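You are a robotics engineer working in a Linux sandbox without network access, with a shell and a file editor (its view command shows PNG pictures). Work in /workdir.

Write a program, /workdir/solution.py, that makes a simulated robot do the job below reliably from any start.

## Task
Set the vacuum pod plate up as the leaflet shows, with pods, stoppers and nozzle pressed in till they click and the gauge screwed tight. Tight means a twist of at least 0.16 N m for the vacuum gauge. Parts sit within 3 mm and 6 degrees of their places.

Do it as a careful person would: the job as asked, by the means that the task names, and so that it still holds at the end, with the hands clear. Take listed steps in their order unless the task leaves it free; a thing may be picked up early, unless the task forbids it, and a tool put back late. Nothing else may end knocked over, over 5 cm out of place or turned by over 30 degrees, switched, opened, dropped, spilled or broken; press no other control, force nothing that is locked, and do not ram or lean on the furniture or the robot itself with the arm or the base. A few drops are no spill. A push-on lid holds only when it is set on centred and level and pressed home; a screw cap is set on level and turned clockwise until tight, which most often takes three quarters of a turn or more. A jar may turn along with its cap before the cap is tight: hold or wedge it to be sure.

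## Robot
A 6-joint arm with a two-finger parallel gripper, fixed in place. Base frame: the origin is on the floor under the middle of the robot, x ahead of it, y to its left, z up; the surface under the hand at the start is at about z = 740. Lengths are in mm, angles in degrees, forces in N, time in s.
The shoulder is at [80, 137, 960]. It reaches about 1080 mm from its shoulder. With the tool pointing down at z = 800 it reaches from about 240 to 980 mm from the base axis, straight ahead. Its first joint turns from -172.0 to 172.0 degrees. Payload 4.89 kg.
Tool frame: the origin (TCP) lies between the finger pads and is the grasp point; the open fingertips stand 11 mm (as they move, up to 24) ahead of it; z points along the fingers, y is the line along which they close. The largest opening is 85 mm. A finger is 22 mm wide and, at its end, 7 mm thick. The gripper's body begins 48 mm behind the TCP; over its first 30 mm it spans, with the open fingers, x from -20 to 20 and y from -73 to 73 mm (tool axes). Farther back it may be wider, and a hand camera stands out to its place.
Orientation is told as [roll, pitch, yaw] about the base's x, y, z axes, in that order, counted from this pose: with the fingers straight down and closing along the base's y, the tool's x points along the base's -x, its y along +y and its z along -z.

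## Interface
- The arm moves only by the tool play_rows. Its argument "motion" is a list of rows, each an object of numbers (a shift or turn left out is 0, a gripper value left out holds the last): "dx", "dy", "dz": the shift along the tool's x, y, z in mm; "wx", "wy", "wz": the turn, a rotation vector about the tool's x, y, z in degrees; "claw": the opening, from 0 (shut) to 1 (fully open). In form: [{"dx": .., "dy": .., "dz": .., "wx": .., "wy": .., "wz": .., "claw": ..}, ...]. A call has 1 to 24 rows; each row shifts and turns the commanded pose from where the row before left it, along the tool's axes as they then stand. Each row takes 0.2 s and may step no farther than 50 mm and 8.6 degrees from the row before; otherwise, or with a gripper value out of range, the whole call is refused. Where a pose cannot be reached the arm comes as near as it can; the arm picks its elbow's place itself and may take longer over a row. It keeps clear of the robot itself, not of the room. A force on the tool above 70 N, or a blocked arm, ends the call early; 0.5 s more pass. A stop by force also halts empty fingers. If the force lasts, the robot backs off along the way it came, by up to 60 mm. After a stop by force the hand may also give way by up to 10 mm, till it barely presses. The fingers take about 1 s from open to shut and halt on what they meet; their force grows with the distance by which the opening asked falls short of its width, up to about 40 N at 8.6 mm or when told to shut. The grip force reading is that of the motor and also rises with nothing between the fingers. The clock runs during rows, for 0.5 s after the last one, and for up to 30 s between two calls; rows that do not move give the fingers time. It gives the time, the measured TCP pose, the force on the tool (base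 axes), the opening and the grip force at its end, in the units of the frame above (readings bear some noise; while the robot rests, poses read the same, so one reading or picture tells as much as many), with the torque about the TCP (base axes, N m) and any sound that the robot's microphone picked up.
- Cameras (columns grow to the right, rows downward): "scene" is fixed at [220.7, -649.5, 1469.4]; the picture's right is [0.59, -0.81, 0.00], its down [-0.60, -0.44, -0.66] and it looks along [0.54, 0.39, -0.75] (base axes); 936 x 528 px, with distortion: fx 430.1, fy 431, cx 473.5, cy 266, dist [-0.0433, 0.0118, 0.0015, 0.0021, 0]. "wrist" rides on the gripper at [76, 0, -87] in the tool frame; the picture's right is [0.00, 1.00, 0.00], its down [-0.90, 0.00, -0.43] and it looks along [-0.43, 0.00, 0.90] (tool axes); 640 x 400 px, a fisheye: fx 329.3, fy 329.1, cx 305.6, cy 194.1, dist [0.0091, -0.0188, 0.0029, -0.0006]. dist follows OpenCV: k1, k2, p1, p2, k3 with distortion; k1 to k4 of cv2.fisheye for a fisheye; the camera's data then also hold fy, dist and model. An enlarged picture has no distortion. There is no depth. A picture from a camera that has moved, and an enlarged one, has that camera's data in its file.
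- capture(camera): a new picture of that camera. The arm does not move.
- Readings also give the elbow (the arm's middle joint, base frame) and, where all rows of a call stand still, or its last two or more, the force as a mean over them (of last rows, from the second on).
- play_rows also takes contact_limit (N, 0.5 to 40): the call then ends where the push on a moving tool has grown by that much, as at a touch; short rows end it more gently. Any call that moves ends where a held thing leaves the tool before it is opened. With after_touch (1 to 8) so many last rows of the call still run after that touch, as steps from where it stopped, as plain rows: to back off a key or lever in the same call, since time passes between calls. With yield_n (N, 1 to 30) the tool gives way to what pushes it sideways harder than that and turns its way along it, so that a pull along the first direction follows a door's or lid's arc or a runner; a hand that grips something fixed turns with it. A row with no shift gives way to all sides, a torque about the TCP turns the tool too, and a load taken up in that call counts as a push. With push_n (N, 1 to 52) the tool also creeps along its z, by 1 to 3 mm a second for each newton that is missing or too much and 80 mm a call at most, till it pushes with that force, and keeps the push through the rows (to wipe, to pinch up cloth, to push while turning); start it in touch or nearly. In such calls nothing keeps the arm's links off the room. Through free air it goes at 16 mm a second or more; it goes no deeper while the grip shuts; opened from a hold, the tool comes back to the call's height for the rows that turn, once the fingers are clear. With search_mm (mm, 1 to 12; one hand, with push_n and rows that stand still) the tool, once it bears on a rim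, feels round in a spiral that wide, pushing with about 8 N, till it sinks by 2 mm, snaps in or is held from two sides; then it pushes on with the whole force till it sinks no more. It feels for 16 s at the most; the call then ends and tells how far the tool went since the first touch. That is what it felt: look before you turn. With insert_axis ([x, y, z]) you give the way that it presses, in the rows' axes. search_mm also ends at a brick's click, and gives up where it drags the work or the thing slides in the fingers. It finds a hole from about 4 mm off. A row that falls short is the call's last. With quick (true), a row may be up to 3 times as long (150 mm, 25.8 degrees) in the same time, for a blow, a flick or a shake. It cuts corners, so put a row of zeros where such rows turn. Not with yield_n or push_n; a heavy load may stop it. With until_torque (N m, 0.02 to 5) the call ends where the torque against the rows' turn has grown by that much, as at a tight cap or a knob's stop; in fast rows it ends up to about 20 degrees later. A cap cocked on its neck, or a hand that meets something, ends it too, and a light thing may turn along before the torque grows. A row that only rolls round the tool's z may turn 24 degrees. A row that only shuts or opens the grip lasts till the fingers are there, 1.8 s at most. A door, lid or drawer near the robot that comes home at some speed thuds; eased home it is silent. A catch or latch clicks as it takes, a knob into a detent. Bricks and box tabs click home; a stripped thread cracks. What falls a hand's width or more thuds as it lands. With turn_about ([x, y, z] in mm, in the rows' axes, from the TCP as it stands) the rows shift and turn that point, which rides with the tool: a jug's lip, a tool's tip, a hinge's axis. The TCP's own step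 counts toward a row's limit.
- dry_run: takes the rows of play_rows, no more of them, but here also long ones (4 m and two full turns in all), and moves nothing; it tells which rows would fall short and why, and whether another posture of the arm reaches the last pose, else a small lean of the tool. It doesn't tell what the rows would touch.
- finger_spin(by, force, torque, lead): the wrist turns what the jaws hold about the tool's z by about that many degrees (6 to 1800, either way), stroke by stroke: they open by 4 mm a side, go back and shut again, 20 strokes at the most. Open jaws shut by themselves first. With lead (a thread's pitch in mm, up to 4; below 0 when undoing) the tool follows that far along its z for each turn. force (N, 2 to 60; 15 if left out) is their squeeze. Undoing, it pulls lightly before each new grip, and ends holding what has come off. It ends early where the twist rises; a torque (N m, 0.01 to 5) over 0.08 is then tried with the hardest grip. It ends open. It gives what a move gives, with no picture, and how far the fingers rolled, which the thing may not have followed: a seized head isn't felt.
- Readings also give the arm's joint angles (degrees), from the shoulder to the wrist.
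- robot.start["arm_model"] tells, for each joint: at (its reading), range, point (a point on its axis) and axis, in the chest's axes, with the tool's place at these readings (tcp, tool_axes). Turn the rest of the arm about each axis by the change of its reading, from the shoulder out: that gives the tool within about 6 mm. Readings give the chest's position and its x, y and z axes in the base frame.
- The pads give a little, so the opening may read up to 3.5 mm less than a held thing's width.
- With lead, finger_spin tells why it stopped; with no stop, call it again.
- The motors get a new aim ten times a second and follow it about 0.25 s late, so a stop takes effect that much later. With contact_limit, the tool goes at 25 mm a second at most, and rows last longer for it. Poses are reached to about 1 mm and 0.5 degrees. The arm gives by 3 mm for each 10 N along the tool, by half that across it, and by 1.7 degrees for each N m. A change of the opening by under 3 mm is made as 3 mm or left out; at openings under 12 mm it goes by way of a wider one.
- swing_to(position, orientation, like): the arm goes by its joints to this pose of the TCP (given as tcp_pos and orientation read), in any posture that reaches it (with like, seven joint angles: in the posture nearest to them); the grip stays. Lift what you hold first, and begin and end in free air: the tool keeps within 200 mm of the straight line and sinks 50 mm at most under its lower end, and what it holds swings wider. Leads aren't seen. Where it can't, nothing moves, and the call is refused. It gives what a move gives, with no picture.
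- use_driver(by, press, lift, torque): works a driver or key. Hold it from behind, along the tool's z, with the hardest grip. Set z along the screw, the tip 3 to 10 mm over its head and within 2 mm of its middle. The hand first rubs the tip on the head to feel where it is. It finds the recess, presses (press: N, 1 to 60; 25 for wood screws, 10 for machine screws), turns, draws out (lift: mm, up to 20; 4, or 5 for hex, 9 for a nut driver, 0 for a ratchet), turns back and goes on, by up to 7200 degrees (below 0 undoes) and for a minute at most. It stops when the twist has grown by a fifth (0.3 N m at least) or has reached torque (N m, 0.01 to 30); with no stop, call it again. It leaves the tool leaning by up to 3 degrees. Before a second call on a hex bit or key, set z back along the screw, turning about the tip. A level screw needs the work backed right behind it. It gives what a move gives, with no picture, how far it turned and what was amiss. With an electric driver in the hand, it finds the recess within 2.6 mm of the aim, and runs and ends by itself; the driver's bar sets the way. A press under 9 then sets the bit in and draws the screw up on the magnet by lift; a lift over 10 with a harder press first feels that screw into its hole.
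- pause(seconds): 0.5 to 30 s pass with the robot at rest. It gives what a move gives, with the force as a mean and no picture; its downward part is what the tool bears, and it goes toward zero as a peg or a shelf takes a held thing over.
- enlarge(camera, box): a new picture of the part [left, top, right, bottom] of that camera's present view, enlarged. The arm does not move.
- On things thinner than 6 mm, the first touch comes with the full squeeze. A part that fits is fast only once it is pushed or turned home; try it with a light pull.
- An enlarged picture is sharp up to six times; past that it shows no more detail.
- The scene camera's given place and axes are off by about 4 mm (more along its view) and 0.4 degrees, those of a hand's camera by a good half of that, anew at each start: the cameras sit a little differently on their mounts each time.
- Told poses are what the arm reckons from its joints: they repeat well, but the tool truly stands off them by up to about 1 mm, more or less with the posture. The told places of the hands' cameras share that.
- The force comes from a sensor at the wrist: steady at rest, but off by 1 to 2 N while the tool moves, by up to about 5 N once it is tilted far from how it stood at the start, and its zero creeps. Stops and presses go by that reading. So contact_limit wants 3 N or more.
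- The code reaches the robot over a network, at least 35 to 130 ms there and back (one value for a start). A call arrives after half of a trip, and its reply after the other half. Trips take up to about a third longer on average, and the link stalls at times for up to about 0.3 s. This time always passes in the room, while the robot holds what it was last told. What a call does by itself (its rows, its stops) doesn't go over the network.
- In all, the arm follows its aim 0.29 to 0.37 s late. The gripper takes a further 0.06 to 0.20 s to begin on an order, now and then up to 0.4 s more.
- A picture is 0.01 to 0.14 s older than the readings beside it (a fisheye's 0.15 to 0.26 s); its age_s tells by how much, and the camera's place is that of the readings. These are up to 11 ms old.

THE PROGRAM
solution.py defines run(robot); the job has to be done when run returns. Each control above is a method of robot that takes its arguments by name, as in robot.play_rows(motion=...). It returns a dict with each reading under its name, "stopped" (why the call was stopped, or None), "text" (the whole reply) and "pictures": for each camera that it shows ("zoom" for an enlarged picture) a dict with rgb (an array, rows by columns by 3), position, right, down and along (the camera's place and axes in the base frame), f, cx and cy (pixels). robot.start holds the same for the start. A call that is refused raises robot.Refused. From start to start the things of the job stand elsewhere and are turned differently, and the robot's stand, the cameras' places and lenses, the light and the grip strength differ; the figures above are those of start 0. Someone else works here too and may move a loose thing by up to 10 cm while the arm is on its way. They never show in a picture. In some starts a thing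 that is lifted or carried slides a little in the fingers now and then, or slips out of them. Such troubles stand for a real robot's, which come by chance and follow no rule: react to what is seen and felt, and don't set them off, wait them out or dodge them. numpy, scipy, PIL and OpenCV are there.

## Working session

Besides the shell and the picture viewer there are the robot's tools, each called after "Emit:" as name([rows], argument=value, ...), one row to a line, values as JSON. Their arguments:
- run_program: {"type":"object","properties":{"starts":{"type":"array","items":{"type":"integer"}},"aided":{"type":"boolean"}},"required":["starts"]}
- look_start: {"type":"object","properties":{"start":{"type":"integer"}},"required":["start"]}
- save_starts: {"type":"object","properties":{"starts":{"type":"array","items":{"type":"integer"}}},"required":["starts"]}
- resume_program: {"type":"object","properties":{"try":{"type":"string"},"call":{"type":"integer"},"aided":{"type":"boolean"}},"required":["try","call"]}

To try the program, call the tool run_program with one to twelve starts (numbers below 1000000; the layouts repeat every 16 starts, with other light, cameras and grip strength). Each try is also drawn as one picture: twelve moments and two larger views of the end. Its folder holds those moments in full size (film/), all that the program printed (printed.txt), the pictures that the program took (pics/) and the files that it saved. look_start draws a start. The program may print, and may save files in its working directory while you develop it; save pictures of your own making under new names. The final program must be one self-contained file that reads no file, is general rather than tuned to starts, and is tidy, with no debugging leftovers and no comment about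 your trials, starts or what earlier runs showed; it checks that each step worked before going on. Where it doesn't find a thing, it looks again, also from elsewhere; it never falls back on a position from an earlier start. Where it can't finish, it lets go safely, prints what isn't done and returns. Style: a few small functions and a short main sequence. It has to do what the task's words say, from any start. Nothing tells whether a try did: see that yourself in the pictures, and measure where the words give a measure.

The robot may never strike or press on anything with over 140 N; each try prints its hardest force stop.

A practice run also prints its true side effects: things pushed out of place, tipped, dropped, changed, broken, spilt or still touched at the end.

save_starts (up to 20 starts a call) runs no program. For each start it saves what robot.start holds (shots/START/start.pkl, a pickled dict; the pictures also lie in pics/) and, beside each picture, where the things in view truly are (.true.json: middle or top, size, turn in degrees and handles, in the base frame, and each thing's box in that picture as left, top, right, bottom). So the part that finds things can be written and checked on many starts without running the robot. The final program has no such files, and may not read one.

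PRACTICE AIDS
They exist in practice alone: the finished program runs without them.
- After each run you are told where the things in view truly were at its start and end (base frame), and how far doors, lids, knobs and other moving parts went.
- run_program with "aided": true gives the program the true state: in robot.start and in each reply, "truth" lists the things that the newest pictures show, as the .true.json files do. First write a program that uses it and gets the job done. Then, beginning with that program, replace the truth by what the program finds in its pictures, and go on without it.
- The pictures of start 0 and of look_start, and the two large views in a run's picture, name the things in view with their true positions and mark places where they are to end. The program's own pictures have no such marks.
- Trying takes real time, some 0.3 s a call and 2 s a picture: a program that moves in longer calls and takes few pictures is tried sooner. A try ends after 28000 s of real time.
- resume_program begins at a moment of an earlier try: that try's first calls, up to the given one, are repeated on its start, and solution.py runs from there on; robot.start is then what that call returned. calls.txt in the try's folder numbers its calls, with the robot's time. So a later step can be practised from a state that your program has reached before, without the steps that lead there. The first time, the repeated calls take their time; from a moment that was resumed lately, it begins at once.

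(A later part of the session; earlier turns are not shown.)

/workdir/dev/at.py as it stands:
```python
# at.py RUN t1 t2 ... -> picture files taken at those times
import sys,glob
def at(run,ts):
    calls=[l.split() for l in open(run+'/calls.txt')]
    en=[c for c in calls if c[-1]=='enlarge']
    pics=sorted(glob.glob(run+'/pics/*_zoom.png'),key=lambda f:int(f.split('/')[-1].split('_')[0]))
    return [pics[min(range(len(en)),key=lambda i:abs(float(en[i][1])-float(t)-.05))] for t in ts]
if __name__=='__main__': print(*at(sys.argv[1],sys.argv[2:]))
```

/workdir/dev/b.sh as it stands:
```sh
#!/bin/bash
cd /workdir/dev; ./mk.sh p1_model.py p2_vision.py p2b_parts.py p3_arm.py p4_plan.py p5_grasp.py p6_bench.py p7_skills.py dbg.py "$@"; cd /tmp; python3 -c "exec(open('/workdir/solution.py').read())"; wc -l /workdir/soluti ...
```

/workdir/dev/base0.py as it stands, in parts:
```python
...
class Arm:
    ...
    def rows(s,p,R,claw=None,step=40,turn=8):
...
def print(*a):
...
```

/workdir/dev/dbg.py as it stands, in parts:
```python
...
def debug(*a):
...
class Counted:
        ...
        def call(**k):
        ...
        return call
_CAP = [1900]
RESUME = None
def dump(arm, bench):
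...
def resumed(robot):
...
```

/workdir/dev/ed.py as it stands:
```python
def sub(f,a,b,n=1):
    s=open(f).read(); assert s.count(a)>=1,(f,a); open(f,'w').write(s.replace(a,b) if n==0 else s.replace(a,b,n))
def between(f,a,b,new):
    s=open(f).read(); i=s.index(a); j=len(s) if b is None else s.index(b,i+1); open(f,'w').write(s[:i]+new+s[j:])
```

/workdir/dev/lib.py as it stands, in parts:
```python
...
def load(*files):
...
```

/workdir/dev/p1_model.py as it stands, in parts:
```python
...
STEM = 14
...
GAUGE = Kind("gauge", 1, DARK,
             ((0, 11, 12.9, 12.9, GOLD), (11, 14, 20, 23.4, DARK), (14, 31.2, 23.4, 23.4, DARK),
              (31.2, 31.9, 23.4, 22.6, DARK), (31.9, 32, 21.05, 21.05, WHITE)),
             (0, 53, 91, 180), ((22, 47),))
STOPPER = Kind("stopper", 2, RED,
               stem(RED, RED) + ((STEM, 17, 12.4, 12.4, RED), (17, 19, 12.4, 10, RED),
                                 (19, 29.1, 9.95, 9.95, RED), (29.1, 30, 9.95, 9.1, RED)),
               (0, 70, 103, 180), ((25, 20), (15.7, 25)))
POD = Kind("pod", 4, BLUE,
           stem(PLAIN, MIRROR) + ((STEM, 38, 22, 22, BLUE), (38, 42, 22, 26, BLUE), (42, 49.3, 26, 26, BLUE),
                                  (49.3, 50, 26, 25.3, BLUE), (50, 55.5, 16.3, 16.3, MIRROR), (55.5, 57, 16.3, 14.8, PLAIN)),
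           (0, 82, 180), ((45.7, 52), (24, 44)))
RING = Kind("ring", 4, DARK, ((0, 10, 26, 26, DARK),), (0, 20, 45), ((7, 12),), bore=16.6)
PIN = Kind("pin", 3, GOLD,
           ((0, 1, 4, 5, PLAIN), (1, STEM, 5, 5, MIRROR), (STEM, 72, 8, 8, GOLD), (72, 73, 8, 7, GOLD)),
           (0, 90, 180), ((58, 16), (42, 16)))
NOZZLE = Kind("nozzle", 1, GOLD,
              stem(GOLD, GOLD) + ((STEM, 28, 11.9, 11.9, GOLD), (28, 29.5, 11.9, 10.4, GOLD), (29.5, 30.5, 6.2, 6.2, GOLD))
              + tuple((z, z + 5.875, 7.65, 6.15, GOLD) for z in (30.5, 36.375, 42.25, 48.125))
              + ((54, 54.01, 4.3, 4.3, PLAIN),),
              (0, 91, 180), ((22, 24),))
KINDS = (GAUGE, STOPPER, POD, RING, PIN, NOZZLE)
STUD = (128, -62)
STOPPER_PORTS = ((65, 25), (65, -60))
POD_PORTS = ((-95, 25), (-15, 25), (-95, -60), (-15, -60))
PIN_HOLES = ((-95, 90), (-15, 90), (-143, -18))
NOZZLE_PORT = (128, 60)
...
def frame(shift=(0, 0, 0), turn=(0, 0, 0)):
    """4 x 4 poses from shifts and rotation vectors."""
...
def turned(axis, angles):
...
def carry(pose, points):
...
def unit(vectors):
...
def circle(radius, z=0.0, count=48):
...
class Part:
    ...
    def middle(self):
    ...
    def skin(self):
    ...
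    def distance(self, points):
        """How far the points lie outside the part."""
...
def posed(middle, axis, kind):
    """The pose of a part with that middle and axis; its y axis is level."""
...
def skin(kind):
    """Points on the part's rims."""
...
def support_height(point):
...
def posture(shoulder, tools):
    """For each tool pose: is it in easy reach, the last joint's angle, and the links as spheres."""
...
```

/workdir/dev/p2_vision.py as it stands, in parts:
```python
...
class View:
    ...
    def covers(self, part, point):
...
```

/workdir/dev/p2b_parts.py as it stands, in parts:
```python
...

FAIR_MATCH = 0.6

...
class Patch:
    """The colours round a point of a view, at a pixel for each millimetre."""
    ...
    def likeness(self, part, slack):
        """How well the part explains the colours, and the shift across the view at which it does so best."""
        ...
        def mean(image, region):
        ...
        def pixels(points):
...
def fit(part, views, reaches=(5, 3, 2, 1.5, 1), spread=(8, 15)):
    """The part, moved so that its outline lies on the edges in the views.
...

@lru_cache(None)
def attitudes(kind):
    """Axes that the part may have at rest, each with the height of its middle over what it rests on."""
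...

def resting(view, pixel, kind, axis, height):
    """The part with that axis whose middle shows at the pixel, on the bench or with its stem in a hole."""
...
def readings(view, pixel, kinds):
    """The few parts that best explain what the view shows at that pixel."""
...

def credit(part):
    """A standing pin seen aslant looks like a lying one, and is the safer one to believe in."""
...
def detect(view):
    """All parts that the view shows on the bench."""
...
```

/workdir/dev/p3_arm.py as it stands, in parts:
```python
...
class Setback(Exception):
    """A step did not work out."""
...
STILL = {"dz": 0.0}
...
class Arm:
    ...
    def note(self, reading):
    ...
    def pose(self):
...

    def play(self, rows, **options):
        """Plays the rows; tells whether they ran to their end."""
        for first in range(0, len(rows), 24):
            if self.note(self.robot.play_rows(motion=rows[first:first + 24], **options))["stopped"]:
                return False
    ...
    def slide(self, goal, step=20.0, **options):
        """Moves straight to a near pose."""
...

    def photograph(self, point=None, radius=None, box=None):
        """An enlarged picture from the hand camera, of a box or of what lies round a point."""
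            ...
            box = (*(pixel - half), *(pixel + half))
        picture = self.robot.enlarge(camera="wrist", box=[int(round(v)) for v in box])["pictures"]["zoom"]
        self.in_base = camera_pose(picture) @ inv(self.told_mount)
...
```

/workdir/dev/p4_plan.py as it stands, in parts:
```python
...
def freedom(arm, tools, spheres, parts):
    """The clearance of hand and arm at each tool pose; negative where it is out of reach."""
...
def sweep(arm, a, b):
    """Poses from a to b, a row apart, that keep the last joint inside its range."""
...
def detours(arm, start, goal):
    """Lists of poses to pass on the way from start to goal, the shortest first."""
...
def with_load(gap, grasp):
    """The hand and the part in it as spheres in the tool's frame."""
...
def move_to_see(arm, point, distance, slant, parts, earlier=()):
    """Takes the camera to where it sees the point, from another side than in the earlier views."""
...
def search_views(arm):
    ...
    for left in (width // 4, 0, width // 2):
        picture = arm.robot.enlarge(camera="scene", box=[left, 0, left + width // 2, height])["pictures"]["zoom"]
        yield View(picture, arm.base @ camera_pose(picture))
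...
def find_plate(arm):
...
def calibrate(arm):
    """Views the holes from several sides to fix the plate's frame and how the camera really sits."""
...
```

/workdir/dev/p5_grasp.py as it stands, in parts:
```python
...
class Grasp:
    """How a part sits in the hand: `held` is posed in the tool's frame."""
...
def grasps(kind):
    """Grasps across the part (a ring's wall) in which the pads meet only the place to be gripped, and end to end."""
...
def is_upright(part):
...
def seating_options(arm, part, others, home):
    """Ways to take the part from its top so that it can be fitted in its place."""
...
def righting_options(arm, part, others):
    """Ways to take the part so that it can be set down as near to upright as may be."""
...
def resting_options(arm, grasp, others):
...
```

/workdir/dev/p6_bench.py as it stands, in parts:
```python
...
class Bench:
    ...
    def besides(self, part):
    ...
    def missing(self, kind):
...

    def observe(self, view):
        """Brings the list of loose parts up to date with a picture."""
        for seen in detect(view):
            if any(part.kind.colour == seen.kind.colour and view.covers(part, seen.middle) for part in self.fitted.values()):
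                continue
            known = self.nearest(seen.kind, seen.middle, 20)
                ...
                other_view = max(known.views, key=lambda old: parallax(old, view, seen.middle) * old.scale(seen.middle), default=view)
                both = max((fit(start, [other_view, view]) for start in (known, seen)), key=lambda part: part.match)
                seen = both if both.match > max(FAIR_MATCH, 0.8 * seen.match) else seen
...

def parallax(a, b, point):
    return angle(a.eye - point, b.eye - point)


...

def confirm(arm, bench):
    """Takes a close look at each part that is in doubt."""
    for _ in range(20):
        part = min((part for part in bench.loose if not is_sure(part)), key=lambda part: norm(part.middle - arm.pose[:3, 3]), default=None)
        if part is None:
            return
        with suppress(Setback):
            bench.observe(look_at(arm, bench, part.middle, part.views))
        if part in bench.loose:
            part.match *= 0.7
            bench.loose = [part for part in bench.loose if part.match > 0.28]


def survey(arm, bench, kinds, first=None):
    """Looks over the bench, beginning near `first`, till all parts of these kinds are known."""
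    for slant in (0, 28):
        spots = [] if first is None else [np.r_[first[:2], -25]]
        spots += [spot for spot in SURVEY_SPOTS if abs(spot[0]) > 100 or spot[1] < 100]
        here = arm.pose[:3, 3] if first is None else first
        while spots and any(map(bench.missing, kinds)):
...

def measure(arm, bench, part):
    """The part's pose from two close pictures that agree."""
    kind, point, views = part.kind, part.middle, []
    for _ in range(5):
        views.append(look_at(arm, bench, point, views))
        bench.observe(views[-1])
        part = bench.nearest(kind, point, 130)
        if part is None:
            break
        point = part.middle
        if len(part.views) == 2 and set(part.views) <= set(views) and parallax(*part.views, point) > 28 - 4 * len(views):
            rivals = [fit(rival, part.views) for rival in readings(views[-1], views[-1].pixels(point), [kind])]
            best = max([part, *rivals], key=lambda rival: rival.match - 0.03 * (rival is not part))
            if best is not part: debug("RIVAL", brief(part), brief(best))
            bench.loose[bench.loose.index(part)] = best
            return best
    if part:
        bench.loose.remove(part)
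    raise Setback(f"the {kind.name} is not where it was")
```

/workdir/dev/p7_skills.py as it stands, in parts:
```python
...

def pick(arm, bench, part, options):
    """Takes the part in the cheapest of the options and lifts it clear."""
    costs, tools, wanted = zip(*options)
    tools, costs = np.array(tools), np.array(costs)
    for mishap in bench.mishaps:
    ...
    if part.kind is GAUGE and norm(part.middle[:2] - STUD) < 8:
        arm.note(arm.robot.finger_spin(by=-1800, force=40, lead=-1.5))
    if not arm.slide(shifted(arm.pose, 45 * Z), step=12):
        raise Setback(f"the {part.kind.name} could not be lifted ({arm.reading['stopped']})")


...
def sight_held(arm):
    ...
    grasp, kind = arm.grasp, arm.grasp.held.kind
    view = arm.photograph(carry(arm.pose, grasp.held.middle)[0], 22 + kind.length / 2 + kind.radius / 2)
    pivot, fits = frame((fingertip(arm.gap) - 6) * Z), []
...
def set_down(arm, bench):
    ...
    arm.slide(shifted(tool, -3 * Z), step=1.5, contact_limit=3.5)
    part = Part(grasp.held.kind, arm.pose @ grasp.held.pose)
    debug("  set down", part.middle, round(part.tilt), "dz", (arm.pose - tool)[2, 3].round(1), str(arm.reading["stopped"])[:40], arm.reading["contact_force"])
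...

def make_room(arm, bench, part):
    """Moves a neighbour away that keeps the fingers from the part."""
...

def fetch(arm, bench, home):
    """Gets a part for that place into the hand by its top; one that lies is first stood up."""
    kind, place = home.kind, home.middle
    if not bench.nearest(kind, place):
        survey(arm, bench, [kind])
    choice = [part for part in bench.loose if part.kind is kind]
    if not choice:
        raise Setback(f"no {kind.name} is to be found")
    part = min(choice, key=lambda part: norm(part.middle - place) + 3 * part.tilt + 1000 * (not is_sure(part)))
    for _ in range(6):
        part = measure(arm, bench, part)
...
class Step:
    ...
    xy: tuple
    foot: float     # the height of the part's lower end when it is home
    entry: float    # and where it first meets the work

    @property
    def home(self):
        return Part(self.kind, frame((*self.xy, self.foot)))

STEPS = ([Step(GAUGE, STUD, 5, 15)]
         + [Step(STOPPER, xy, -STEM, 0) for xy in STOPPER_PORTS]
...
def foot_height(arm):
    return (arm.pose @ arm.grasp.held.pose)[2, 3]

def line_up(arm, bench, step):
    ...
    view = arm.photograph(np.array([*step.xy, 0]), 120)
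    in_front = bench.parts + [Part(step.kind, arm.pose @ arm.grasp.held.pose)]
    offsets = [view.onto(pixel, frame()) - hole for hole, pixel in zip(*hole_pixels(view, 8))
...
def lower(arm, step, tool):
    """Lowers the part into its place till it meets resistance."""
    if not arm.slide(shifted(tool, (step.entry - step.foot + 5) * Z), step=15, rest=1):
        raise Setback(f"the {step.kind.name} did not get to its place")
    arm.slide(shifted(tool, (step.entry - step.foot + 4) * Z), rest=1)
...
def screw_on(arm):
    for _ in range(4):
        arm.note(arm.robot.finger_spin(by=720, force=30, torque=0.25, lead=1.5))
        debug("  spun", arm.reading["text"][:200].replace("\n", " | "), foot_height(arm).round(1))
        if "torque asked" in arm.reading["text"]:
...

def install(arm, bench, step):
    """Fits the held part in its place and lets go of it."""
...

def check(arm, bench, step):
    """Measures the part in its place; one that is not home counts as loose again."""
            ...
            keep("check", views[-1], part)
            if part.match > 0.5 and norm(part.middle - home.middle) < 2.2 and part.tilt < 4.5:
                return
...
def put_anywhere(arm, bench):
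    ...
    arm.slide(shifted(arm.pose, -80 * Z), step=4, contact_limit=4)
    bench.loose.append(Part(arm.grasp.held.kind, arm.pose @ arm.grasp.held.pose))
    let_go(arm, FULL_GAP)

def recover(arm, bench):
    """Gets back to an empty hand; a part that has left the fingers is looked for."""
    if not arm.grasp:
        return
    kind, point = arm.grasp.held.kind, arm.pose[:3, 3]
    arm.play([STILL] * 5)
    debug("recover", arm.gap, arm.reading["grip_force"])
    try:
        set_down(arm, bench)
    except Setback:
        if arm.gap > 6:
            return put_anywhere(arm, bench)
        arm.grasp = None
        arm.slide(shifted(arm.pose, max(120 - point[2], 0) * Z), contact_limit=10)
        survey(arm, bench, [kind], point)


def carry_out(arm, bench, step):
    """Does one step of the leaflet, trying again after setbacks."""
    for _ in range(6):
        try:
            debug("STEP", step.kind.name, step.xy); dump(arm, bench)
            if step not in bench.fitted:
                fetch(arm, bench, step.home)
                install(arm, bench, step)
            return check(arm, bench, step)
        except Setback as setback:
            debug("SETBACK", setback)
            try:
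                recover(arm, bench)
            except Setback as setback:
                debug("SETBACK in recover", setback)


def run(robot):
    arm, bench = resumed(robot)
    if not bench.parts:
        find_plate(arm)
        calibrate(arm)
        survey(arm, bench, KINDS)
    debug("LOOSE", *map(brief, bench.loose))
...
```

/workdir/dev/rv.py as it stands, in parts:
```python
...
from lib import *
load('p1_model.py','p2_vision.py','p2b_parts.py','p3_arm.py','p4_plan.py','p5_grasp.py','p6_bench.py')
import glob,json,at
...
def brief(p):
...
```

```bash
cd /workdir/dev; cat > t14.py <<'E'
from t8 import *
load('p6_bench.py','p7_skills.py')
import t8
def cases(kind,n,seed=0):
    rng=np.random.default_rng(seed); last=max(i for i,s in enumerate(STEPS) if s.kind is kind)
    fitted=[s.home for s in STEPS[:last]]; out=[]
    while len(out)<n:
        tilt={GAUGE:[0,53,91,180],STOPPER:[70,103,180],POD:[82,180],RING:[0],PIN:[90],NOZZLE:[91]}[kind]; tilt=rng.choice(tilt)
        axis=(turned(Z,rng.uniform(0,360))@turned(Y,tilt))[:3,2]
        h=-carry(posed(np.zeros(3),axis,kind),skin(kind))[:,2].min()
        p=Part(kind,posed(np.array([rng.uniform(-150,150),rng.uniform(-100,100),h]),axis,kind))
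        pts=carry(p.pose,np.vstack([circle(np.interp(z,(z0,z1),(r0,r1)),z,16) for z0,z1,r0,r1,_ in kind.shape for z in np.linspace(z0,z1,int((z1-z0)/4)+2)]))
        if all(f.distance(pts).min()>0.05 for f in fitted) and norm(pts[:,:2]-STUD,axis=1).min()>12: out.append(p)
    return fitted,out,STEPS[last].home
if __name__=='__main__':
    arm,_=layout(0,np.random.default_rng(0))
    for kind in (STOPPER,POD,RING,PIN,NOZZLE):
        fitted,ps,home=cases(kind,40); t0=time.time(); bad=[]
        for p in ps:
            o=(seating_options(arm,p,fitted,home) if is_upright(p) else []) or righting_options(arm,p,fitted)
            if not o: bad.append('(%d,%d t%d)'%(*p.middle[:2],p.tilt))
        print(kind.name,len(bad),'/',len(ps),*bad,'%.1fs'%((time.time()-t0)/len(ps)),flush=True)
E
time python3 t14.py
```

```text
stopper 0 / 40 0.2s
pod 0 / 40 0.9s
ring 6 / 40 (55,30 t0) (-48,-21 t0) (69,22 t0) (64,-66 t0) (51,-60 t0) (124,-74 t0) 0.3s
pin 16 / 40 (94,-99 t89) (-34,99 t89) (21,-35 t89) (-48,-21 t89) (8,57 t89) (3,85 t89) (25,10 t89) (18,-42 t89) (122,-91 t89) (-111,72 t89) (-69,72 t89) (3,-31 t89) (2,57 t89) (113,-82 t89) (88,-54 t89) (-7,-14 t89) 0.9s
nozzle 9 / 40 (-69,-91 t91) (21,-35 t91) (-48,-21 t91) (8,57 t91) (-35,-14 t91) (-69,72 t91) (3,-31 t91) (-54,42 t91) (88,-54 t91) 0.7s
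real	2m1.431s
user	2m1.216s
sys	0m0.191s
```

```bash
cd /workdir/dev; cat > t15.py <<'E'
from t14 import *
import t14
arm,_=layout(0,np.random.default_rng(0))
G=t14.__dict__
def trial(label,kinds):
    for kind in kinds:
        fitted,ps,home=cases(kind,40); t0=time.time(); bad=[]
        for p in ps:
            o=(seating_options(arm,p,fitted,home) if is_upright(p) else []) or righting_options(arm,p,fitted)
            if not o: bad.append('(%d,%d)'%(*p.middle[:2],))
        print(label,kind.name,len(bad),'/',len(ps),*bad,'%.1fs'%((time.time()-t0)/len(ps)),flush=True)
if sys.argv[1]=='a':
    object.__setattr__(PIN,'grips',((58,16),(42,16),(22,16),(67,16)))
    object.__setattr__(NOZZLE,'grips',((22,24),(45,14),(7,15)))
    trial('grips',(PIN,NOZZLE))
else:
    Grasp.opening=property(lambda s:round(s.width+6))
    trial('narrow',(RING,PIN,NOZZLE))
    object.__setattr__(PIN,'grips',((58,16),(42,16),(22,16),(67,16)))
    object.__setattr__(NOZZLE,'grips',((22,24),(45,14),(7,15)))
    trial('both',(PIN,NOZZLE))
E
(python3 t15.py a &  python3 t15.py b; wait) 2>&1
```

```text
narrow ring 6 / 40 (55,30) (-48,-21) (69,22) (64,-66) (51,-60) (124,-74) 0.3s
narrow pin 15 / 40 (-34,99) (21,-35) (-48,-21) (8,57) (3,85) (25,10) (18,-42) (122,-91) (-111,72) (-69,72) (3,-31) (2,57) (113,-82) (88,-54) (-7,-14) 0.8s
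grips pin 11 / 40 (-34,99) (21,-35) (-48,-21) (3,85) (18,-42) (122,-91) (-69,72) (3,-31) (2,57) (113,-82) (-7,-14) 1.5s
narrow nozzle 9 / 40 (-69,-91) (21,-35) (-48,-21) (-35,-14) (-69,72) (3,-31) (-54,42) (88,-54) (-7,-14) 0.7s
grips nozzle 7 / 40 (21,-35) (-48,-21) (-35,-14) (-69,72) (3,-31) (-54,42) (88,-54) 0.8s
both pin 9 / 40 (-34,99) (-48,-21) (3,85) (122,-91) (-69,72) (3,-31) (2,57) (113,-82) (-7,-14) 1.4s
both nozzle 8 / 40 (21,-35) (-48,-21) (-35,-14) (-69,72) (3,-31) (-54,42) (88,-54) (-7,-14) 0.7s
```

```bash
cd /workdir/dev; python3 - <<'E'
from ed import *
f='p2b_parts.py'
between(f,'@lru_cache(None)\ndef attitudes','def resting(','''def axes_at(tilts):
    return np.vstack([turned(Z, np.arange(0, 360, 360 / max(round(20 * np.sin(np.radians(tilt))), 1)))[:, :3, :3]
                      @ turned(Y, tilt)[:3, 2] for tilt in tilts])


@lru_cache(None)
def attitudes(kind):
    """Axes that the part may have at rest, each with the height of its middle over what it rests on."""
    return [(axis, -carry(posed(np.zeros(3), axis, kind), skin(kind))[:, 2].min()) for axis in axes_at(kind.tilts)]


''')
sub(f,'def credit(part):','''def leaning(kind, views, point):
    """The part, propped up any way at all, that best explains what two views show near the point."""
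    patches, guesses = [Patch(view, point, kind) for view in views], []
    eyes = np.array([view.eye for view in views])
    for axis in axes_at(range(0, 181, 18)):
        scores, shifts = zip(*(patch.likeness(Part(kind, posed(point, axis, kind)), 24) for patch in patches))
        rays = unit(point + np.array(shifts) - eyes)
        ends = eyes + rays * np.linalg.lstsq(rays.T * (1, -1), eyes[1] - eyes[0], rcond=None)[0][:, None]
        guesses.append(Part(kind, posed(ends.mean(0), axis, kind), np.prod(scores) - 0.02 * norm(ends[1] - ends[0])))
    return best_of(fit(guess, views) for guess in sorted(guesses, key=lambda guess: -guess.match)[:5])


def best_of(parts):
    return max(parts, key=lambda part: part.match)


def credit(part):''')
E
cat > t16.py <<'E'
from rv import *
import itertools
ts=[1394.5,1402.0,1409.7,1417.6,1426.2,1433.3,1441.2,1464.6,1480.3,1488.0,1536.2,1566.5]
V=[rview('013_start6',t) for t in ts]
fitted=[Part(PIN,frame((*xy,-14))) for xy in PIN_HOLES[:2]]
for i in range(len(V)-1):
    d=[p for p in detect(V[i]) if p.kind is PIN and not any(V[i].covers(f,p.middle) for f in fitted)]
    for p in d:
        t0=time.time(); q=leaning(PIN,[V[i],V[i+1]],p.middle); print(ts[i],brief(p),'->',brief(q),'par %.0f'%parallax(V[i],V[i+1],q.middle),'%.1fs'%(time.time()-t0))
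E
python3 t16.py
```

```text
1394.5 pin(-26.3,63.6,20.3 t91 a72 m0.65 v1) -> pin(-19.4,65.6,33.4 t32 a-67 m0.82 v2) par 52 0.4s
1402.0 pin(6.3,59.4,6.2 t85 a147 m0.73 v1) -> pin(-21.1,75.8,14.4 t63 a-122 m0.41 v2) par 51 0.4s
1409.7 pin(-41.2,50.7,15.8 t85 a53 m0.61 v1) -> pin(-33.0,60.0,16.2 t127 a-144 m0.56 v2) par 0 0.4s
1417.6 pin(-40.8,51.7,12.8 t75 a50 m0.63 v1) -> pin(-24.5,62.6,26.3 t110 a75 m0.41 v2) par 45 0.4s
1426.2 pin(-9.3,66.1,9.4 t118 a-30 m0.67 v1) -> pin(-19.4,65.4,33.0 t32 a-66 m0.84 v2) par 43 0.4s
1433.3 pin(-25.2,63.3,21.3 t90 a72 m0.66 v1) -> pin(-19.3,65.7,33.1 t32 a-67 m0.83 v2) par 51 0.4s
1441.2 pin(-14.7,69.2,18.2 t79 a-37 m0.71 v1) -> pin(-18.8,65.6,32.3 t32 a-67 m0.82 v2) par 28 0.5s
1464.6 pin(17.5,56.2,7.5 t85 a-31 m0.81 v1) -> pin(1.9,87.4,10.1 t33 a174 m0.36 v2) par 74 0.6s
1480.3 pin(-30.7,66.2,17.1 t95 a55 m0.61 v1) -> pin(-19.7,65.3,33.7 t32 a-67 m0.80 v2) par 57 0.4s
1488.0 pin(4.7,58.9,11.1 t84 a149 m0.72 v1) -> pin(-18.4,65.3,31.3 t33 a-66 m0.83 v2) par 27 0.5s
1536.2 pin(16.9,53.1,12.8 t107 a144 m0.81 v1) -> pin(-18.5,65.1,31.1 t33 a-66 m0.82 v2) par 33 0.6s
```

```bash
cd /workdir/dev; python3 - <<'E'
from ed import *
# --- model
sub('p1_model.py','((58, 16), (42, 16)))','((58, 16), (42, 16), (23, 16)))')
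# --- arm
f='p3_arm.py'
sub(f,'''    def play(self, rows, **options):''','''    def call(self, control, **arguments):
        try:
            return getattr(self.robot, control)(**arguments)
        except self.robot.Refused as refusal:
            raise Setback(f"{control} was refused: {refusal}") from refusal

    def play(self, rows, **options):''')
sub(f,'self.note(self.robot.play_rows(motion=rows[first:first + 24], **options))','self.note(self.call("play_rows", motion=rows[first:first + 24], **options))')
sub(f,'self.robot.enlarge(camera="wrist", box=','self.call("enlarge", camera="wrist", box=')
sub(f,'''    def photograph(''','''    def spin(self, **options):
        return self.note(self.call("finger_spin", **options))

    def photograph(''')
sub('p4_plan.py','arm.robot.enlarge(camera="scene", box=','arm.call("enlarge", camera="scene", box=')
# --- bench
f='p6_bench.py'
sub(f,'both = max((fit(start, [other_view, view]) for start in (known, seen)), key=lambda part: part.match)','both = best_of(fit(start, [other_view, view]) for start in (known, seen))')
sub(f,'''

def parallax(a, b, point):''','''
    def settle(self, part):
        """Enters a part that is now known for sure, in place of all earlier readings of it."""
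        def same(old):
            if is_sure(old) or not old.views:
                return old.kind is part.kind and norm(old.middle - part.middle) < 12
            return old.kind.colour == part.kind.colour and old.views[0].covers(part, old.middle)

        self.loose = [old for old in self.loose if not same(old)] + [part]


def parallax(a, b, point):''')
between(f,'def confirm(','def survey(','''def confirm(arm, bench):
    """Takes a close look at each part that is in doubt."""
    for _ in range(20):
        part = min((part for part in bench.loose if not is_sure(part)), key=lambda part: norm(part.middle - arm.pose[:3, 3]), default=None)
        if part is None:
            return
        with suppress(Setback):
            view = look_at(arm, bench, part.middle, part.views)
            bench.observe(view)
            if part.views and not any(is_sure(other) and part.views[0].covers(other, part.middle) for other in bench.loose):
                propped = leaning(part.kind, [part.views[0], view], part.middle)
                debug("leaning?", brief(propped))
                if propped.match > GOOD_MATCH and is_sure(propped) and not bench.is_fitted(view, propped):
                    bench.settle(propped)
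        part.match *= 0.7
        bench.loose = [part for part in bench.loose if part.match > 0.28]


''')
sub(f,'''            if any(part.kind.colour == seen.kind.colour and view.covers(part, seen.middle) for part in self.fitted.values()):
''','''            if self.is_fitted(view, seen):
''')
sub(f,'''    def observe(self, view):''','''    def is_fitted(self, view, seen):
        return any(part.kind.colour == seen.kind.colour and view.covers(part, seen.middle) for part in self.fitted.values())

    def observe(self, view):''')
between(f,'def measure(',None,'''def measure(arm, bench, part):
    """The part's pose from two close pictures that agree."""
    kind, point, views = part.kind, part.middle, []
    for _ in range(5):
        views.append(look_at(arm, bench, point, views))
        bench.observe(views[-1])
        part = bench.nearest(kind, point, 130)
        if part is None:
            break
        point, pair = part.middle, views[-2:]
        if parallax(pair[0], pair[-1], point) > 28 - 4 * len(views):
            refit, *rivals = (fit(start, pair) for start in (part, *readings(pair[1], pair[1].pixels(point), [kind])))
            if best_of([refit, *rivals]).match < GOOD_MATCH:
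                rivals.append(leaning(kind, pair, point))
            best = max([refit, *rivals], key=lambda rival: rival.match + 0.03 * (rival is refit))
            if best is not refit: debug("RIVAL", brief(refit), brief(best))
            if best.match > FAIR_MATCH and not bench.is_fitted(pair[1], best):
                bench.loose.remove(part)
                bench.settle(best)
                return best
    if part:
        bench.loose.remove(part)
    raise Setback(f"the {kind.name} is not where it was")
''')
sub('p2b_parts.py','FAIR_MATCH = 0.6','FAIR_MATCH, GOOD_MATCH = 0.6, 0.7')
# --- skills
f='p7_skills.py'
sub(f,'''        arm.note(arm.robot.finger_spin(by=-1800, force=40, lead=-1.5))
    if not arm.slide(shifted(arm.pose, 45 * Z), step=12):
        raise Setback(f"the {part.kind.name} could not be lifted ({arm.reading['stopped']})")
''','''        arm.spin(by=-1800, force=40, lead=-1.5)
    if not arm.slide(shifted(arm.pose, 45 * Z), step=12):
        raise Setback(f"the {part.kind.name} could not be lifted ({arm.reading['stopped']})")
''')
between(f,'def make_room(','def fetch(','''def move_aside(arm, bench, part):
    """Takes a part that is in the way to the free table; tells whether the fingers could get at it."""
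    if not righting_options(arm, part, bench.besides(part)):
        return False
    part = measure(arm, bench, part)
    pick(arm, bench, part, righting_options(arm, part, bench.besides(part)))
    set_down(arm, bench)
    return True


def make_room(arm, bench, part):
    """Moves a neighbour away that keeps the fingers from the part."""
    neighbours = [other for other in bench.loose if other is not part and other.distance(part.middle) < 90]
    if not any(move_aside(arm, bench, other) for other in sorted(neighbours, key=lambda other: other.distance(part.middle))):
        raise Setback(f"the fingers cannot get at the {part.kind.name}")


''')
sub(f,'''    costs, tools, wanted = zip(*options)
''','''    if not options:
        raise Setback(f"the fingers cannot get at the {part.kind.name}")
    costs, tools, wanted = zip(*options)
''')
sub(f,'''    kind, place = home.kind, home.middle
''','''    kind, place = home.kind, home.middle
    for part in bench.loose[:]:
        if part in bench.loose and is_sure(part) and part.kind is not kind and part.distance(home.skin).min() < 25:
            move_aside(arm, bench, part)
''')
sub(f,'''    part = min(choice, key=lambda part: norm(part.middle - place) + 3 * part.tilt + 1000 * (not is_sure(part)))
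''','''    part = min(choice, key=lambda part: (not is_sure(part), support_height(part.middle) < 0, norm(part.middle - place) + 3 * part.tilt))
''')
between(f,'    foot: float ','    @property\n    def home','''    foot: float     # the height of the part's lower end when it is home,
    entry: float    # where it first meets the work,
    inside: float   # and where it has surely gone in

''')
between(f,'STEPS = (','HOVER','''STEPS = ([Step(GAUGE, STUD, 5, 15, 11.5)]
         + [Step(STOPPER, xy, -STEM, 0, -3.5) for xy in STOPPER_PORTS]
         + [Step(POD, xy, -STEM, 0, -3.5) for xy in POD_PORTS]
         + [Step(RING, xy, 36, 43, 41.5) for xy in POD_PORTS]
         + [Step(PIN, xy, -STEM, 0, -11) for xy in PIN_HOLES]
         + [Step(NOZZLE, NOZZLE_PORT, -STEM, 0, -3.5)])
''')
sub(f,'''        arm.note(arm.robot.finger_spin(by=720, force=30, torque=0.25, lead=1.5))
''','''        arm.spin(by=720, force=30, torque=0.25, lead=1.5)
''')
between(f,'def install(','def check(','''def make_fast(arm, step):
    """Screws on or presses in the part, where it calls for that; tells whether it is fast."""
    if step.kind is GAUGE:
        return screw_on(arm)
    if step.kind in (RING, PIN) or push_home(arm, foot_height(arm) - step.foot):
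        return True
    sight_held(arm)
    return False


def install(arm, bench, step):
    """Fits the held part in its place and lets go of it."""
    kind = step.kind
    for _ in range(3):
        lower(arm, step, line_up(arm, bench, step))
        if foot_height(arm) > step.inside and kind is not RING:
            feel_in(arm, 12)
        fast = foot_height(arm) <= step.inside and make_fast(arm, step)
        if fast or foot_height(arm) <= step.inside:
            break
        arm.slide(shifted(arm.pose, 40 * Z))
    else:
        raise Setback(f"the {kind.name} does not go into its place")
    let_go(arm, arm.grasp.opening)
    if not fast and (kind is GAUGE or not press_on_top(arm, step)):
        bench.loose.append(step.home)
        raise Setback(f"the {kind.name} is not fast")
    bench.fitted[step] = step.home


''')
sub(f,'''    """Lowers the part into its place till it meets resistance."""
''','''    """Lowers the part into its place till it meets resistance."""
    arm.heard = ""
''')
sub(f,'norm(part.middle - home.middle) < 2.2 and','norm(part.middle - home.middle) < 2.6 and')
between(f,'def recover(',None,'''def recover(arm, bench):
    """Gets back to an empty hand; a part that has left the fingers is looked for."""
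    if not arm.grasp:
        return
    kind, point = arm.grasp.held.kind, arm.pose[:3, 3]
    arm.play([STILL] * 5)
    debug("recover", arm.gap, arm.reading["grip_force"])
    arm.slide(shifted(arm.pose, np.clip(120 - point[2], 0, 50) * Z), contact_limit=15)
    if arm.gap < 6:
        arm.grasp = None
        return survey(arm, bench, [kind], point)
    try:
        set_down(arm, bench)
    except Setback:
        if arm.gap >= 6:
            put_anywhere(arm, bench)


def carry_out(arm, bench, step):
    """Does one step of the leaflet, trying again after setbacks."""
    for attempt in range(8):
        try:
            debug("STEP", step.kind.name, step.xy, attempt)
            recover(arm, bench)
            dump(arm, bench)
            if attempt:
                bench.observe(look_at(arm, bench, step.home.middle, ()))
                confirm(arm, bench)
            if step not in bench.fitted:
                fetch(arm, bench, step.home)
                install(arm, bench, step)
            return check(arm, bench, step)
        except Setback as setback:
            debug("SETBACK", setback)


def withdraw(arm, bench):
    """Takes the empty hand well above the plate."""
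    with suppress(Setback):
        recover(arm, bench)
    move_to_see(arm, np.zeros(3), 370, 10, bench.parts)


def disturbed(arm, bench):
    """The steps whose rings or pins, which sit loose, no longer seem to be in place."""
    withdraw(arm, bench)
    view = arm.photograph(np.array([-60, 0, 20]), 170)
    debug("final", [round(fit(home, [view], (2, 1), (1, 2)).match, 2) for step, home in bench.fitted.items() if step.kind in (RING, PIN)])
    return [step for step, home in bench.fitted.items()
            if step.kind in (RING, PIN) and fit(home, [view], (2, 1), (1, 2)).match < FAIR_MATCH]


def run(robot):
    arm, bench = resumed(robot)
    try:
        if not bench.parts:
            find_plate(arm)
            calibrate(arm)
            survey(arm, bench, KINDS)
        debug("LOOSE", *map(brief, bench.loose))
        debug("missing", [(k.name, bench.missing(k)) for k in KINDS if bench.missing(k)])
        for step in STEPS:
            if step not in bench.fitted and (step.kind is not RING or any(done.xy == step.xy for done in bench.fitted)):
                carry_out(arm, bench, step)
        for step in disturbed(arm, bench):
            carry_out(arm, bench, step)
        withdraw(arm, bench)
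    except Setback as setback:
        print("stopped:", setback)
    for step in STEPS:
        if step not in bench.fitted:
            print("not done:", step.kind.name, "at", step.xy)
''')
sub('dbg.py','_CAP = [1900]','_CAP = [2200]')
E
./b.sh; grep -n "STEP pin" -A1 ../runs/013_start6/log.txt | head -20; grep -n "STEP pin" -A1 ../runs/013_start8/log.txt | head -20
```

```text
1655 /workdir/solution.py
187: 769.4 STEP pin (-95, 90)
188- 769.4   call 405
--
199: 812.8 STEP pin (-15, 90)
200- 812.8   call 429
--
217: 856.8 STEP pin (-15, 90)
218- 856.8   call 456
--
233: 942.9 STEP pin (-143, -18)
234- 942.9   call 488
--
241: 986.6 STEP pin (-143, -18)
242- 986.6   call 498
--
317:1513.6 STEP pin (-143, -18)
318-1513.6   call 644
177: 729.3 STEP pin (-95, 90)
178- 729.3   call 373
--
195: 773.2 STEP pin (-95, 90)
196- 773.2   call 400
--
210: 851.5 STEP pin (-15, 90)
211- 851.5   call 431
--
229: 897.4 STEP pin (-15, 90)
230- 897.4   call 460
--
260:1024.6 STEP pin (-15, 90)
261-1024.6   call 521
--
265:1034.8 STEP pin (-15, 90)
266-1034.8   call 525
--
270:1049.7 STEP pin (-15, 90)
271-1049.7   call 529
```

```bash
cd /workdir/dev; python3 - <<'E'
from ed import *
f='p7_skills.py'
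between(f,'def recover(','def carry_out(','''def pull_clear(arm, bench):
    """Lifts the hand off the work; a held part that will not come along is left where it is."""
    if not arm.slide(shifted(arm.pose, np.clip(120 - arm.pose[2, 3], 0, 50) * Z), contact_limit=15) and is_holding(arm):
        bench.loose.append(in_hand(arm))
        let_go(arm, arm.grasp.opening)


def is_holding(arm):
    return arm.grasp and arm.play([STILL] * 5) and arm.gap > 6


def recover(arm, bench):
    """Gets back to an empty hand; a part that has left the fingers is looked for."""
    for put_away in (pull_clear, set_down, put_anywhere):
        with suppress(Setback):
            if is_holding(arm):
                debug("recover", put_away.__name__, arm.gap, arm.reading["grip_force"])
                put_away(arm, bench)
    if is_holding(arm):
        raise Setback("there is no room to set the part down")
    if arm.grasp:
        lost, arm.grasp = in_hand(arm), None
        pull_clear(arm, bench)
        survey(arm, bench, [lost.kind], lost.middle)


''')
sub(f,'''def pick(''','''def in_hand(arm):
    """The held part in the plate's frame."""
    return Part(arm.grasp.held.kind, arm.pose @ arm.grasp.held.pose)


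def pick(''')
sub(f,'carry(arm.pose, grasp.held.middle)[0]','in_hand(arm).middle')
sub(f,'part = Part(grasp.held.kind, arm.pose @ grasp.held.pose)','part = in_hand(arm)')
sub(f,'return (arm.pose @ arm.grasp.held.pose)[2, 3]','return in_hand(arm).pose[2, 3]')
sub(f,'[Part(step.kind, arm.pose @ arm.grasp.held.pose)]','[in_hand(arm)]')
sub(f,'bench.loose.append(Part(arm.grasp.held.kind, arm.pose @ arm.grasp.held.pose))','bench.loose.append(in_hand(arm))')
E
echo 'RESUME=("013_start6", 456)' > r.py; ./b.sh r.py; ls ../runs/013_start6/state_456.pkl; sed -n 454,458p ../runs/013_start6/calls.txt
```

```text
1669 /workdir/solution.py
../runs/013_start6/state_456.pkl
454 853.2 s enlarge
455 856.8 s play_rows
456 856.9 s enlarge
457 883.3 s play_rows
458 883.4 s enlarge
```

Emit:
resume_program(try="013_start6", call=456)

```text
start 6: the program ran to its end; ended at 1116 s after 148 calls; force stops 0; side effects: none; picture: runs/014_start6/film.png
truly, at the start (base frame, mm): seal ring middle [576.0, -286.0, 754.0], turned 150.0 degrees; seal ring middle [564.0, -408.0, 751.0], turned -73.0 degrees; seal ring middle [690.0, -250.0, 754.0], turned -90.0 degrees; seal ring middle [676.0, -379.0, 754.0], turned 21.0 degrees; stop pin middle [665.0, 350.0, 788.0], turned -90.0 degrees; stop pin middle [665.0, 290.0, 788.0], turned -90.0 degrees; stop pin middle [665.0, 230.0, 788.0], turned -90.0 degrees; vacuum pod middle [588.0, 332.0, 777.0], turned 69.0 degrees; vacuum pod middle [743.0, 474.0, 768.0], turned 151.0 degrees; vacuum pod middle [740.0, 250.0, 781.0], turned -90.0 degrees; vacuum pod middle [577.0, 248.0, 777.0], turned -8.0 degrees; port stopper middle [750.0, -367.0, 764.0], turned 125.0 degrees; port stopper middle [830.0, -493.0, 752.0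], turned 3.0 degrees; hose nozzle middle [949.0, -259.0, 752.0], turned -3.0 degrees; vacuum gauge middle [760.0, -295.0, 765.0], turned -90.0 degrees
truly, at the end (base frame, mm): seal ring middle [745.0, 5.0, 819.0], turned 140.0 degrees; seal ring middle [660.0, 5.0, 819.0], turned -22.0 degrees; seal ring middle [745.0, 85.0, 819.0], turned -68.0 degrees; seal ring middle [660.0, 86.0, 819.0], turned 67.0 degrees; stop pin middle [702.0, 134.0, 799.0], turned -78.0 degrees; stop pin middle [810.0, 6.0, 799.0], turned -117.0 degrees; stop pin middle [810.0, 85.0, 799.0], turned -171.0 degrees; vacuum pod middle [660.0, 85.0, 793.0], turned 46.0 degrees; vacuum pod middle [660.0, 5.0, 793.0], turned -29.0 degrees; vacuum pod middle [745.0, 85.0, 793.0], turned -101.0 degrees; vacuum pod middle [745.0, 5.0, 793.0], turned 12.0 degrees; port stopper middle [745.0, -75.0, 779.0], turned 147.0 degrees; port stopper middle [660.0, -75.0, 779.0], turned -8.0 degrees; hose nozzle middle [781.0, -138.0, 791.0], turned -111.0 degrees; vacuum gauge middle [658.0, -138.0, 798.0], turned -91.0 degrees; pod plate middle [720.0, -10.0, 770.0], turned -90.0 degrees
```

```bash
cd /workdir/runs; cat 014_start6/printed.txt; cut -c1-200 014_start6/log.txt
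```

```text
 857.8 LOOSE nozzle(249,230,-27 t91 a175 m0.45 v0) pin(-360,-56,12 t0 a-0 m0.86 v0) pin(5,75,8 t100 a-26 m0.41 v0) pin(-30,62,13 t92 a-127 m0.75 v0)
 857.8 missing []
 857.8 STEP pin (-15, 90) 0
 857.8   call 457
 859.6 observed pin(-16,67,28 t21 a-71 m0.83 v1)
 867.9 observed
 880.4 pick pin(-14,72,28 t35 a-89 m0.74 v2) slant 30 16 cost 8.0 tool [-0.    0.09 -1.  ] y [-1.   -0.02  0.  ]
 881.3   check 0.74 [-0.43 -1.   -1.24] 3.4 1.0
 886.5   grip -0.5 16.0 35.7 [0.4, -2.2, -0.2]
 888.0   in hand 0.76 1 edge 0.88 0.88 [ 0.24 -1.73 -1.13] [3.42 0.75 1.98] gap 16.0
 891.5   in hand 0.92 1 edge 0.94 0.94 [-3.2   0.83 -0.42] [-1.22 -4.09 -1.01] gap 16.0
 894.9   set down [   0.5  -229.65   -1.56] 0 dz -1.1 stopped in row 6: the force on the tool  [1.0, -2.3, 0.2]
 899.2 observed pin(-4,-235,-6 t0 a-0 m0.75 v2)
 902.4 observed pin(-3,-233,-1 t1 a0 m0.70 v2)
 905.8 pick pin(-3,-233,-1 t1 a0 m0.69 v2) slant 0 16 cost 2.8 tool [-0.01 -0.01 -1.  ] y [-0.96  0.29  0.01]
 906.7   check 0.86 [ 0.46  0.71 -0.02] 1.1 1.0
 911.9   grip 0.6 16.0 35.7 [0.4, -0.3, -0.2]
 916.9   holes 1 [0.48 0.53 0.  ]
 916.9   in hand 0.87 1 edge 0.94 0.94 [-0.14 -0.11  0.35] [ 0.23 -1.34  0.  ] gap 16.0
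 922.4   lowered -14.5 [ 0.15  0.27 -0.48] [1.2, -0.1, 0.7] None
 930.0   checked pin 0.87 [-0.13  0.37 -0.93] 0.3
 930.0 STEP pin (-143, -18) 0
 930.0   call 498
 933.4 observed pin(-361,-56,8 t0 a-0 m0.92 v2)
 936.6 observed pin(-360,-55,10 t0 a-0 m0.89 v2)
 939.9 pick pin(-360,-55,10 t0 a-0 m0.90 v2) slant 0 16 cost 2.8 tool [ 0.    0.01 -1.  ] y [-0.98  0.21  0.  ]
 940.7   check 0.94 [ 0.32  0.16 -0.48] 0.2 1.0
 946.0   grip 0.2 16.0 35.7 [0.5, -0.2, -0.3]
 949.6   holes 1 [-0.04 -0.32  0.  ]
 949.6   in hand 0.89 1 edge 0.92 0.92 [-0.39 -0.09  0.24] [0.31 0.07 0.  ] gap 16.0
 954.1   lowered -0.5 [-0.29 -0.29 13.53] [0.9, -0.6, -0.1] stopped in row 5: the force on the tool 
 958.3   felt -15.4 stopped in row 3: it sank and bears again, or is held from two sides; the commanded pose is now the measured one 
 965.3   checked pin 0.8 [-0.21 -0.15 -1.07] 0.4
 965.3 STEP nozzle (128, 60) 0
 965.3   call 522
 969.0 observed nozzle(246,231,-35 t86 a176 m0.74 v2)
 972.4 observed nozzle(249,229,-27 t91 a175 m0.79 v2)
 982.7 pick nozzle(249,229,-27 t91 a175 m0.79 v2) slant 110 24 cost 22.4 tool [-0.31  0.19 -0.93] y [-0.09 -0.98 -0.17]
 983.6   check 0.81 [-0.26  0.04  0.29] 0.1 1.0
 989.1   grip 0.4 23.5 35.8 [0.6, -0.4, -1.5]
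 990.6   in hand 0.8 1 edge 0.9 0.9 [-0.32  0.02  0.86] [-0.04  1.37 -0.1 ] gap 23.5
 990.6 SETBACK there is no clear way
 990.6 STEP nozzle (128, 60) 1
 997.7 recover pull_clear 23.5 36.1
1002.1 recover set_down 23.5 35.9
1002.1   in hand 0.81 1 edge 0.93 0.93 [-0.11  0.13  0.13] [-0.08 -0.14 -0.21] gap 23.5
1009.1 recover put_anywhere 23.5 35.8
1013.3 SETBACK there is no room to set the part down
1013.3 STEP nozzle (128, 60) 2
1015.0 recover pull_clear 23.5 35.8
1018.6 recover set_down 23.5 36.2
1018.6   in hand 0.82 1 edge 0.95 0.95 [-0.12  0.09 -0.1 ] [-0.08 -0.46 -0.21] gap 23.5
1022.4   in hand 0.79 1 edge 0.91 0.91 [ 0.2  -0.18 -0.69] [ 0.17 -0.64  0.45] gap 23.5
1025.7   set down [ 120.39 -230.22  -25.5 ] 91 dz -0.4 stopped in row 7: the force on the tool  [0.7, -0.7, -0.9]
1028.4   call 551
1031.2 observed
1037.2 observed nozzle(120,-230,-29 t90 a160 m0.79 v2)
1041.1 observed nozzle(121,-231,-26 t91 a160 m0.68 v2)
1045.7 pick nozzle(121,-231,-26 t91 a160 m0.67 v2) slant 40 24 cost 13.5 tool [ 0.73 -0.27 -0.62] y [-0.34 -0.94 -0.  ]
1046.6   check 0.8 [ 0.21 -0.57 -0.61] 0.8 1.0
1052.1   grip -0.1 23.5 35.9 [-1.1, 0.7, 1.9]
1053.5   in hand 0.85 1 edge 0.98 0.98 [-0.47  0.09  1.6 ] [ 0.43  0.31 -0.36] gap 23.5
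1058.0   in hand 0.84 1 edge 0.97 0.97 [ 0.35  0.03 -0.55] [-0.11 -0.65  0.09] gap 23.5
1061.1   set down [ 120.54 -230.09   -8.91] 0 dz 1.1 stopped in row 6: the force on the tool  [-0.5, 0.3, -1.2]
1066.2 observed nozzle(116,-227,-12 t9 a-30 m0.65 v2)
1070.8 observed nozzle(124,-231,-13 t8 a-0 m0.69 v1)
1070.8 RIVAL nozzle(122,-231,-10 t7 a-0 m0.44 v2) nozzle(120,-230,-11 t2 a-0 m0.56 v2)
1075.2 observed nozzle(120,-231,-12 t1 a0 m0.68 v2)
1078.9 pick nozzle(120,-231,-12 t0 a0 m0.68 v2) slant 0 24 cost 5.5 tool [-0. -0. -1.] y [-0.94  0.34  0.  ]
1079.8   check 0.73 [0.5  1.19 0.7 ] 0.1 1.0
1085.2   grip 0.2 23.5 35.7 [0.7, -0.3, -0.6]
1090.0   holes 1 [0.47 0.85 0.  ]
1090.0   in hand 0.84 1 edge 0.92 0.92 [-0.56  0.1  -0.24] [ 0.27 -0.14  0.  ] gap 23.5
1095.1   lowered -6.5 [-0.05  0.22  7.46] [0.1, -0.4, -4.7] stopped in row 7: the force on the tool 
1097.0   push 2.2 [-4.3, 1.0, 11.6] 
1098.9   push 3.3 [-4.9, 1.4, 15.7] 
1100.8   push 3.9 [-3.0, 1.6, 19.0] 
1102.7   push 7.7 [-3.1, 2.3, 16.3] snap
1112.1   checked nozzle 0.66 [-0.77 -0.15  0.78] 1.7
1114.6 final [0.81, 0.82, 0.79, 0.74, 0.91, 0.9, 0.86]
```

```bash
cd /workdir/dev; cat > t17.py <<'E'
from rv import *
load('p7_skills.py')
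class A: pass
def world(run,t,gap):
    v=rview(run,t,gap); st=state('/workdir/runs/'+run,t)
    s=pickle.load(open(sorted(glob.glob('/workdir/runs/*_start%s/start.pkl'%run.split('start')[1]))[0],'rb'))
    arm=A(); arm.shoulder=carry(st['arm']['base'],np.add(s["chest position"], s["arm_model"]["point"][0]))[0]
    arm.pose=v.tool; arm.gap=gap; arm.grasp=None
    K={k.name:k for k in KINDS}
    return arm,[Part(K[n],p,m) for n,p,m in st['loose']],[STEPS[i].home for i in st['fitted']]
if __name__=='__main__':
    arm,loose,fitted=world('014_start6',990.6,23.5)
    print(arm.pose.round(2),arm.shoulder)
    g=[g for g in grasps(NOZZLE) if abs(g.slant-110)<1][0]; arm.grasp=g
    sp=with_load(arm.gap,g)
    places,costs=resting_options(arm,g,fitted); goals=shifted(places@inv(g.held.pose),30*Z)
    print(np.sort(costs)[:30].round(1), freedom(arm,arm.pose[None],sp,fitted), posture(arm.shoulder,arm.pose[None])[:2])
    for i in np.argsort(costs)[:3]:
        goal=goals[i]; start=arm.pose; print(goal[:3,3],goal[:3,2],posture(arm.shoulder,goal[None])[1])
        ends = freedom(arm, np.array([start, goal]), sp, fitted)
        for stops in detours(arm, start, goal):
            stops = [start, *stops, goal]
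            poses = np.concatenate([sweep(arm, a, b) for a, b in zip(stops, stops[1:]) if b is goal or abs(a - b).max() > 1e-3])
            away = [norm(poses[:, :3, 3] - end[:3, 3], axis=1) for end in (start, goal)]
            needed = np.minimum(15, np.minimum(ends[0] - 2 + 0.1 * away[0], ends[1] - 2 + 0.1 * away[1]))
            fr=freedom(arm, poses, sp, fitted); k=np.argmin(fr-needed); print('  ',len(poses),k,poses[k,:3,3].round(),fr[k].round(1),needed[k].round(1))
E
python3 t17.py
```

```text
Traceback (most recent call last):
  File "/workdir/dev/t17.py", line 12, in <module>
    arm,loose,fitted=world('014_start6',990.6,23.5)
                     ~~~~~^^^^^^^^^^^^^^^^^^^^^^^^^
  File "/workdir/dev/t17.py", line 5, in world
    v=rview(run,t,gap); st=state('/workdir/runs/'+run,t)
  File "/workdir/dev/rv.py", line 15, in rview
    f=at.at(run,[t])[0]
      ~~~~~^^^^^^^^^
  File "/workdir/dev/at.py", line 7, in at
    return [pics[min(range(len(en)),key=lambda i:abs(float(en[i][1])-float(t)-.05))] for t in ts]
            ~~~~^^^^^^^^^^^^^^^^^^^^^^^^^^^^^^^^^^^^^^^^^^^^^^^^^^^^^^^^^^^^^^^^^^^^
IndexError: list index out of range
```

```bash
cd /workdir/dev; head -3 ../runs/014_start6/calls.txt; ls ../runs/014_start6/pics | head -4; ls ../runs/014_start6/pics | wc -l; grep -c enlarge ../runs/014_start6/calls.txt; python3 - <<'E'
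from ed import *
sub('at.py',"    return [pics[","    en=en[len(en)-len(pics):] if len(en)>len(pics) else en\n    return [pics[")
E
python3 t17.py
```

```text
1 0.1 s enlarge
2 0.3 s enlarge
3 0.4 s enlarge
499_zoom.json
499_zoom.png
502_zoom.json
502_zoom.png
84
195
[[  0.95  -0.09  -0.31 257.46]
 [ -0.03  -0.98   0.19 224.7 ]
 [ -0.32  -0.17  -0.93  39.61]
 [  0.     0.     0.     1.  ]] [  -8.42 -660.36  183.93]
[7.6 7.6 7.7 7.8 7.8 7.8 7.9 7.9 7.9 7.9 8.  8.  8.  8.  8.  8.  8.1 8.1 8.1 8.2 8.2 8.2 8.2 8.2 8.3 8.3 8.3 8.4 8.4 8.4] [15.02] (array([ True]), array([-116.99]))
[ 150.93 -230.     26.03] [ 0.33 -0.   -0.95] [-119.79]
   11 7 [ 180. -106.   30.] 4.6 15.0
   13 0 [257. 225.  70.] 15.0 15.0
   15 0 [247. 191.  55.] 6.9 15.0
   16 0 [257. 225.  80.] 15.0 15.0
   17 0 [251. 202.  66.] 8.7 15.0
   19 2 [257. 225. 145.] -99.0 15.0
   19 0 [252. 208.  75.] 10.1 15.0
   19 0 [257. 225.  80.] 15.0 15.0
   20 0 [251. 202.  66.] 8.7 15.0
   22 2 [257. 225. 145.] -99.0 15.0
   22 0 [252. 208.  75.] 10.1 15.0
[ 110.93 -230.     26.03] [ 0.33 -0.   -0.95] [-114.64]
   11 6 [164. -65.  31.] -1.0 15.0
   13 7 [164. -65.  70.] 2.1 15.0
   15 7 [158. -91.  70.] 5.2 15.0
   16 0 [257. 225.  80.] 15.0 15.0
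   17 0 [251. 202.  66.] 8.7 15.0
   19 2 [257. 225. 145.] -99.0 15.0
   19 0 [252. 208.  75.] 10.1 15.0
   20 0 [257. 225.  80.] 15.0 15.0
   21 0 [251. 202.  66.] 8.7 15.0
   23 2 [257. 225. 145.] -99.0 15.0
   23 0 [252. 208.  75.] 10.1 15.0
[ 110.93 -265.     26.03] [ 0.33 -0.   -0.95] [-116.83]
   12 6 [172. -61.  32.] -1.0 15.0
   14 7 [172. -61.  70.] 7.9 15.0
   16 7 [164. -87.  70.] 6.2 15.0
   17 0 [257. 225.  80.] 15.0 15.0
   18 0 [251. 202.  66.] 8.7 15.0
   20 2 [257. 225. 145.] -99.0 15.0
   20 0 [252. 208.  75.] 10.1 15.0
   21 0 [257. 225.  80.] 15.0 15.0
   22 0 [251. 202.  66.] 8.7 15.0
   24 2 [257. 225. 145.] -99.0 15.0
   24 0 [252. 208.  75.] 10.1 15.0
```

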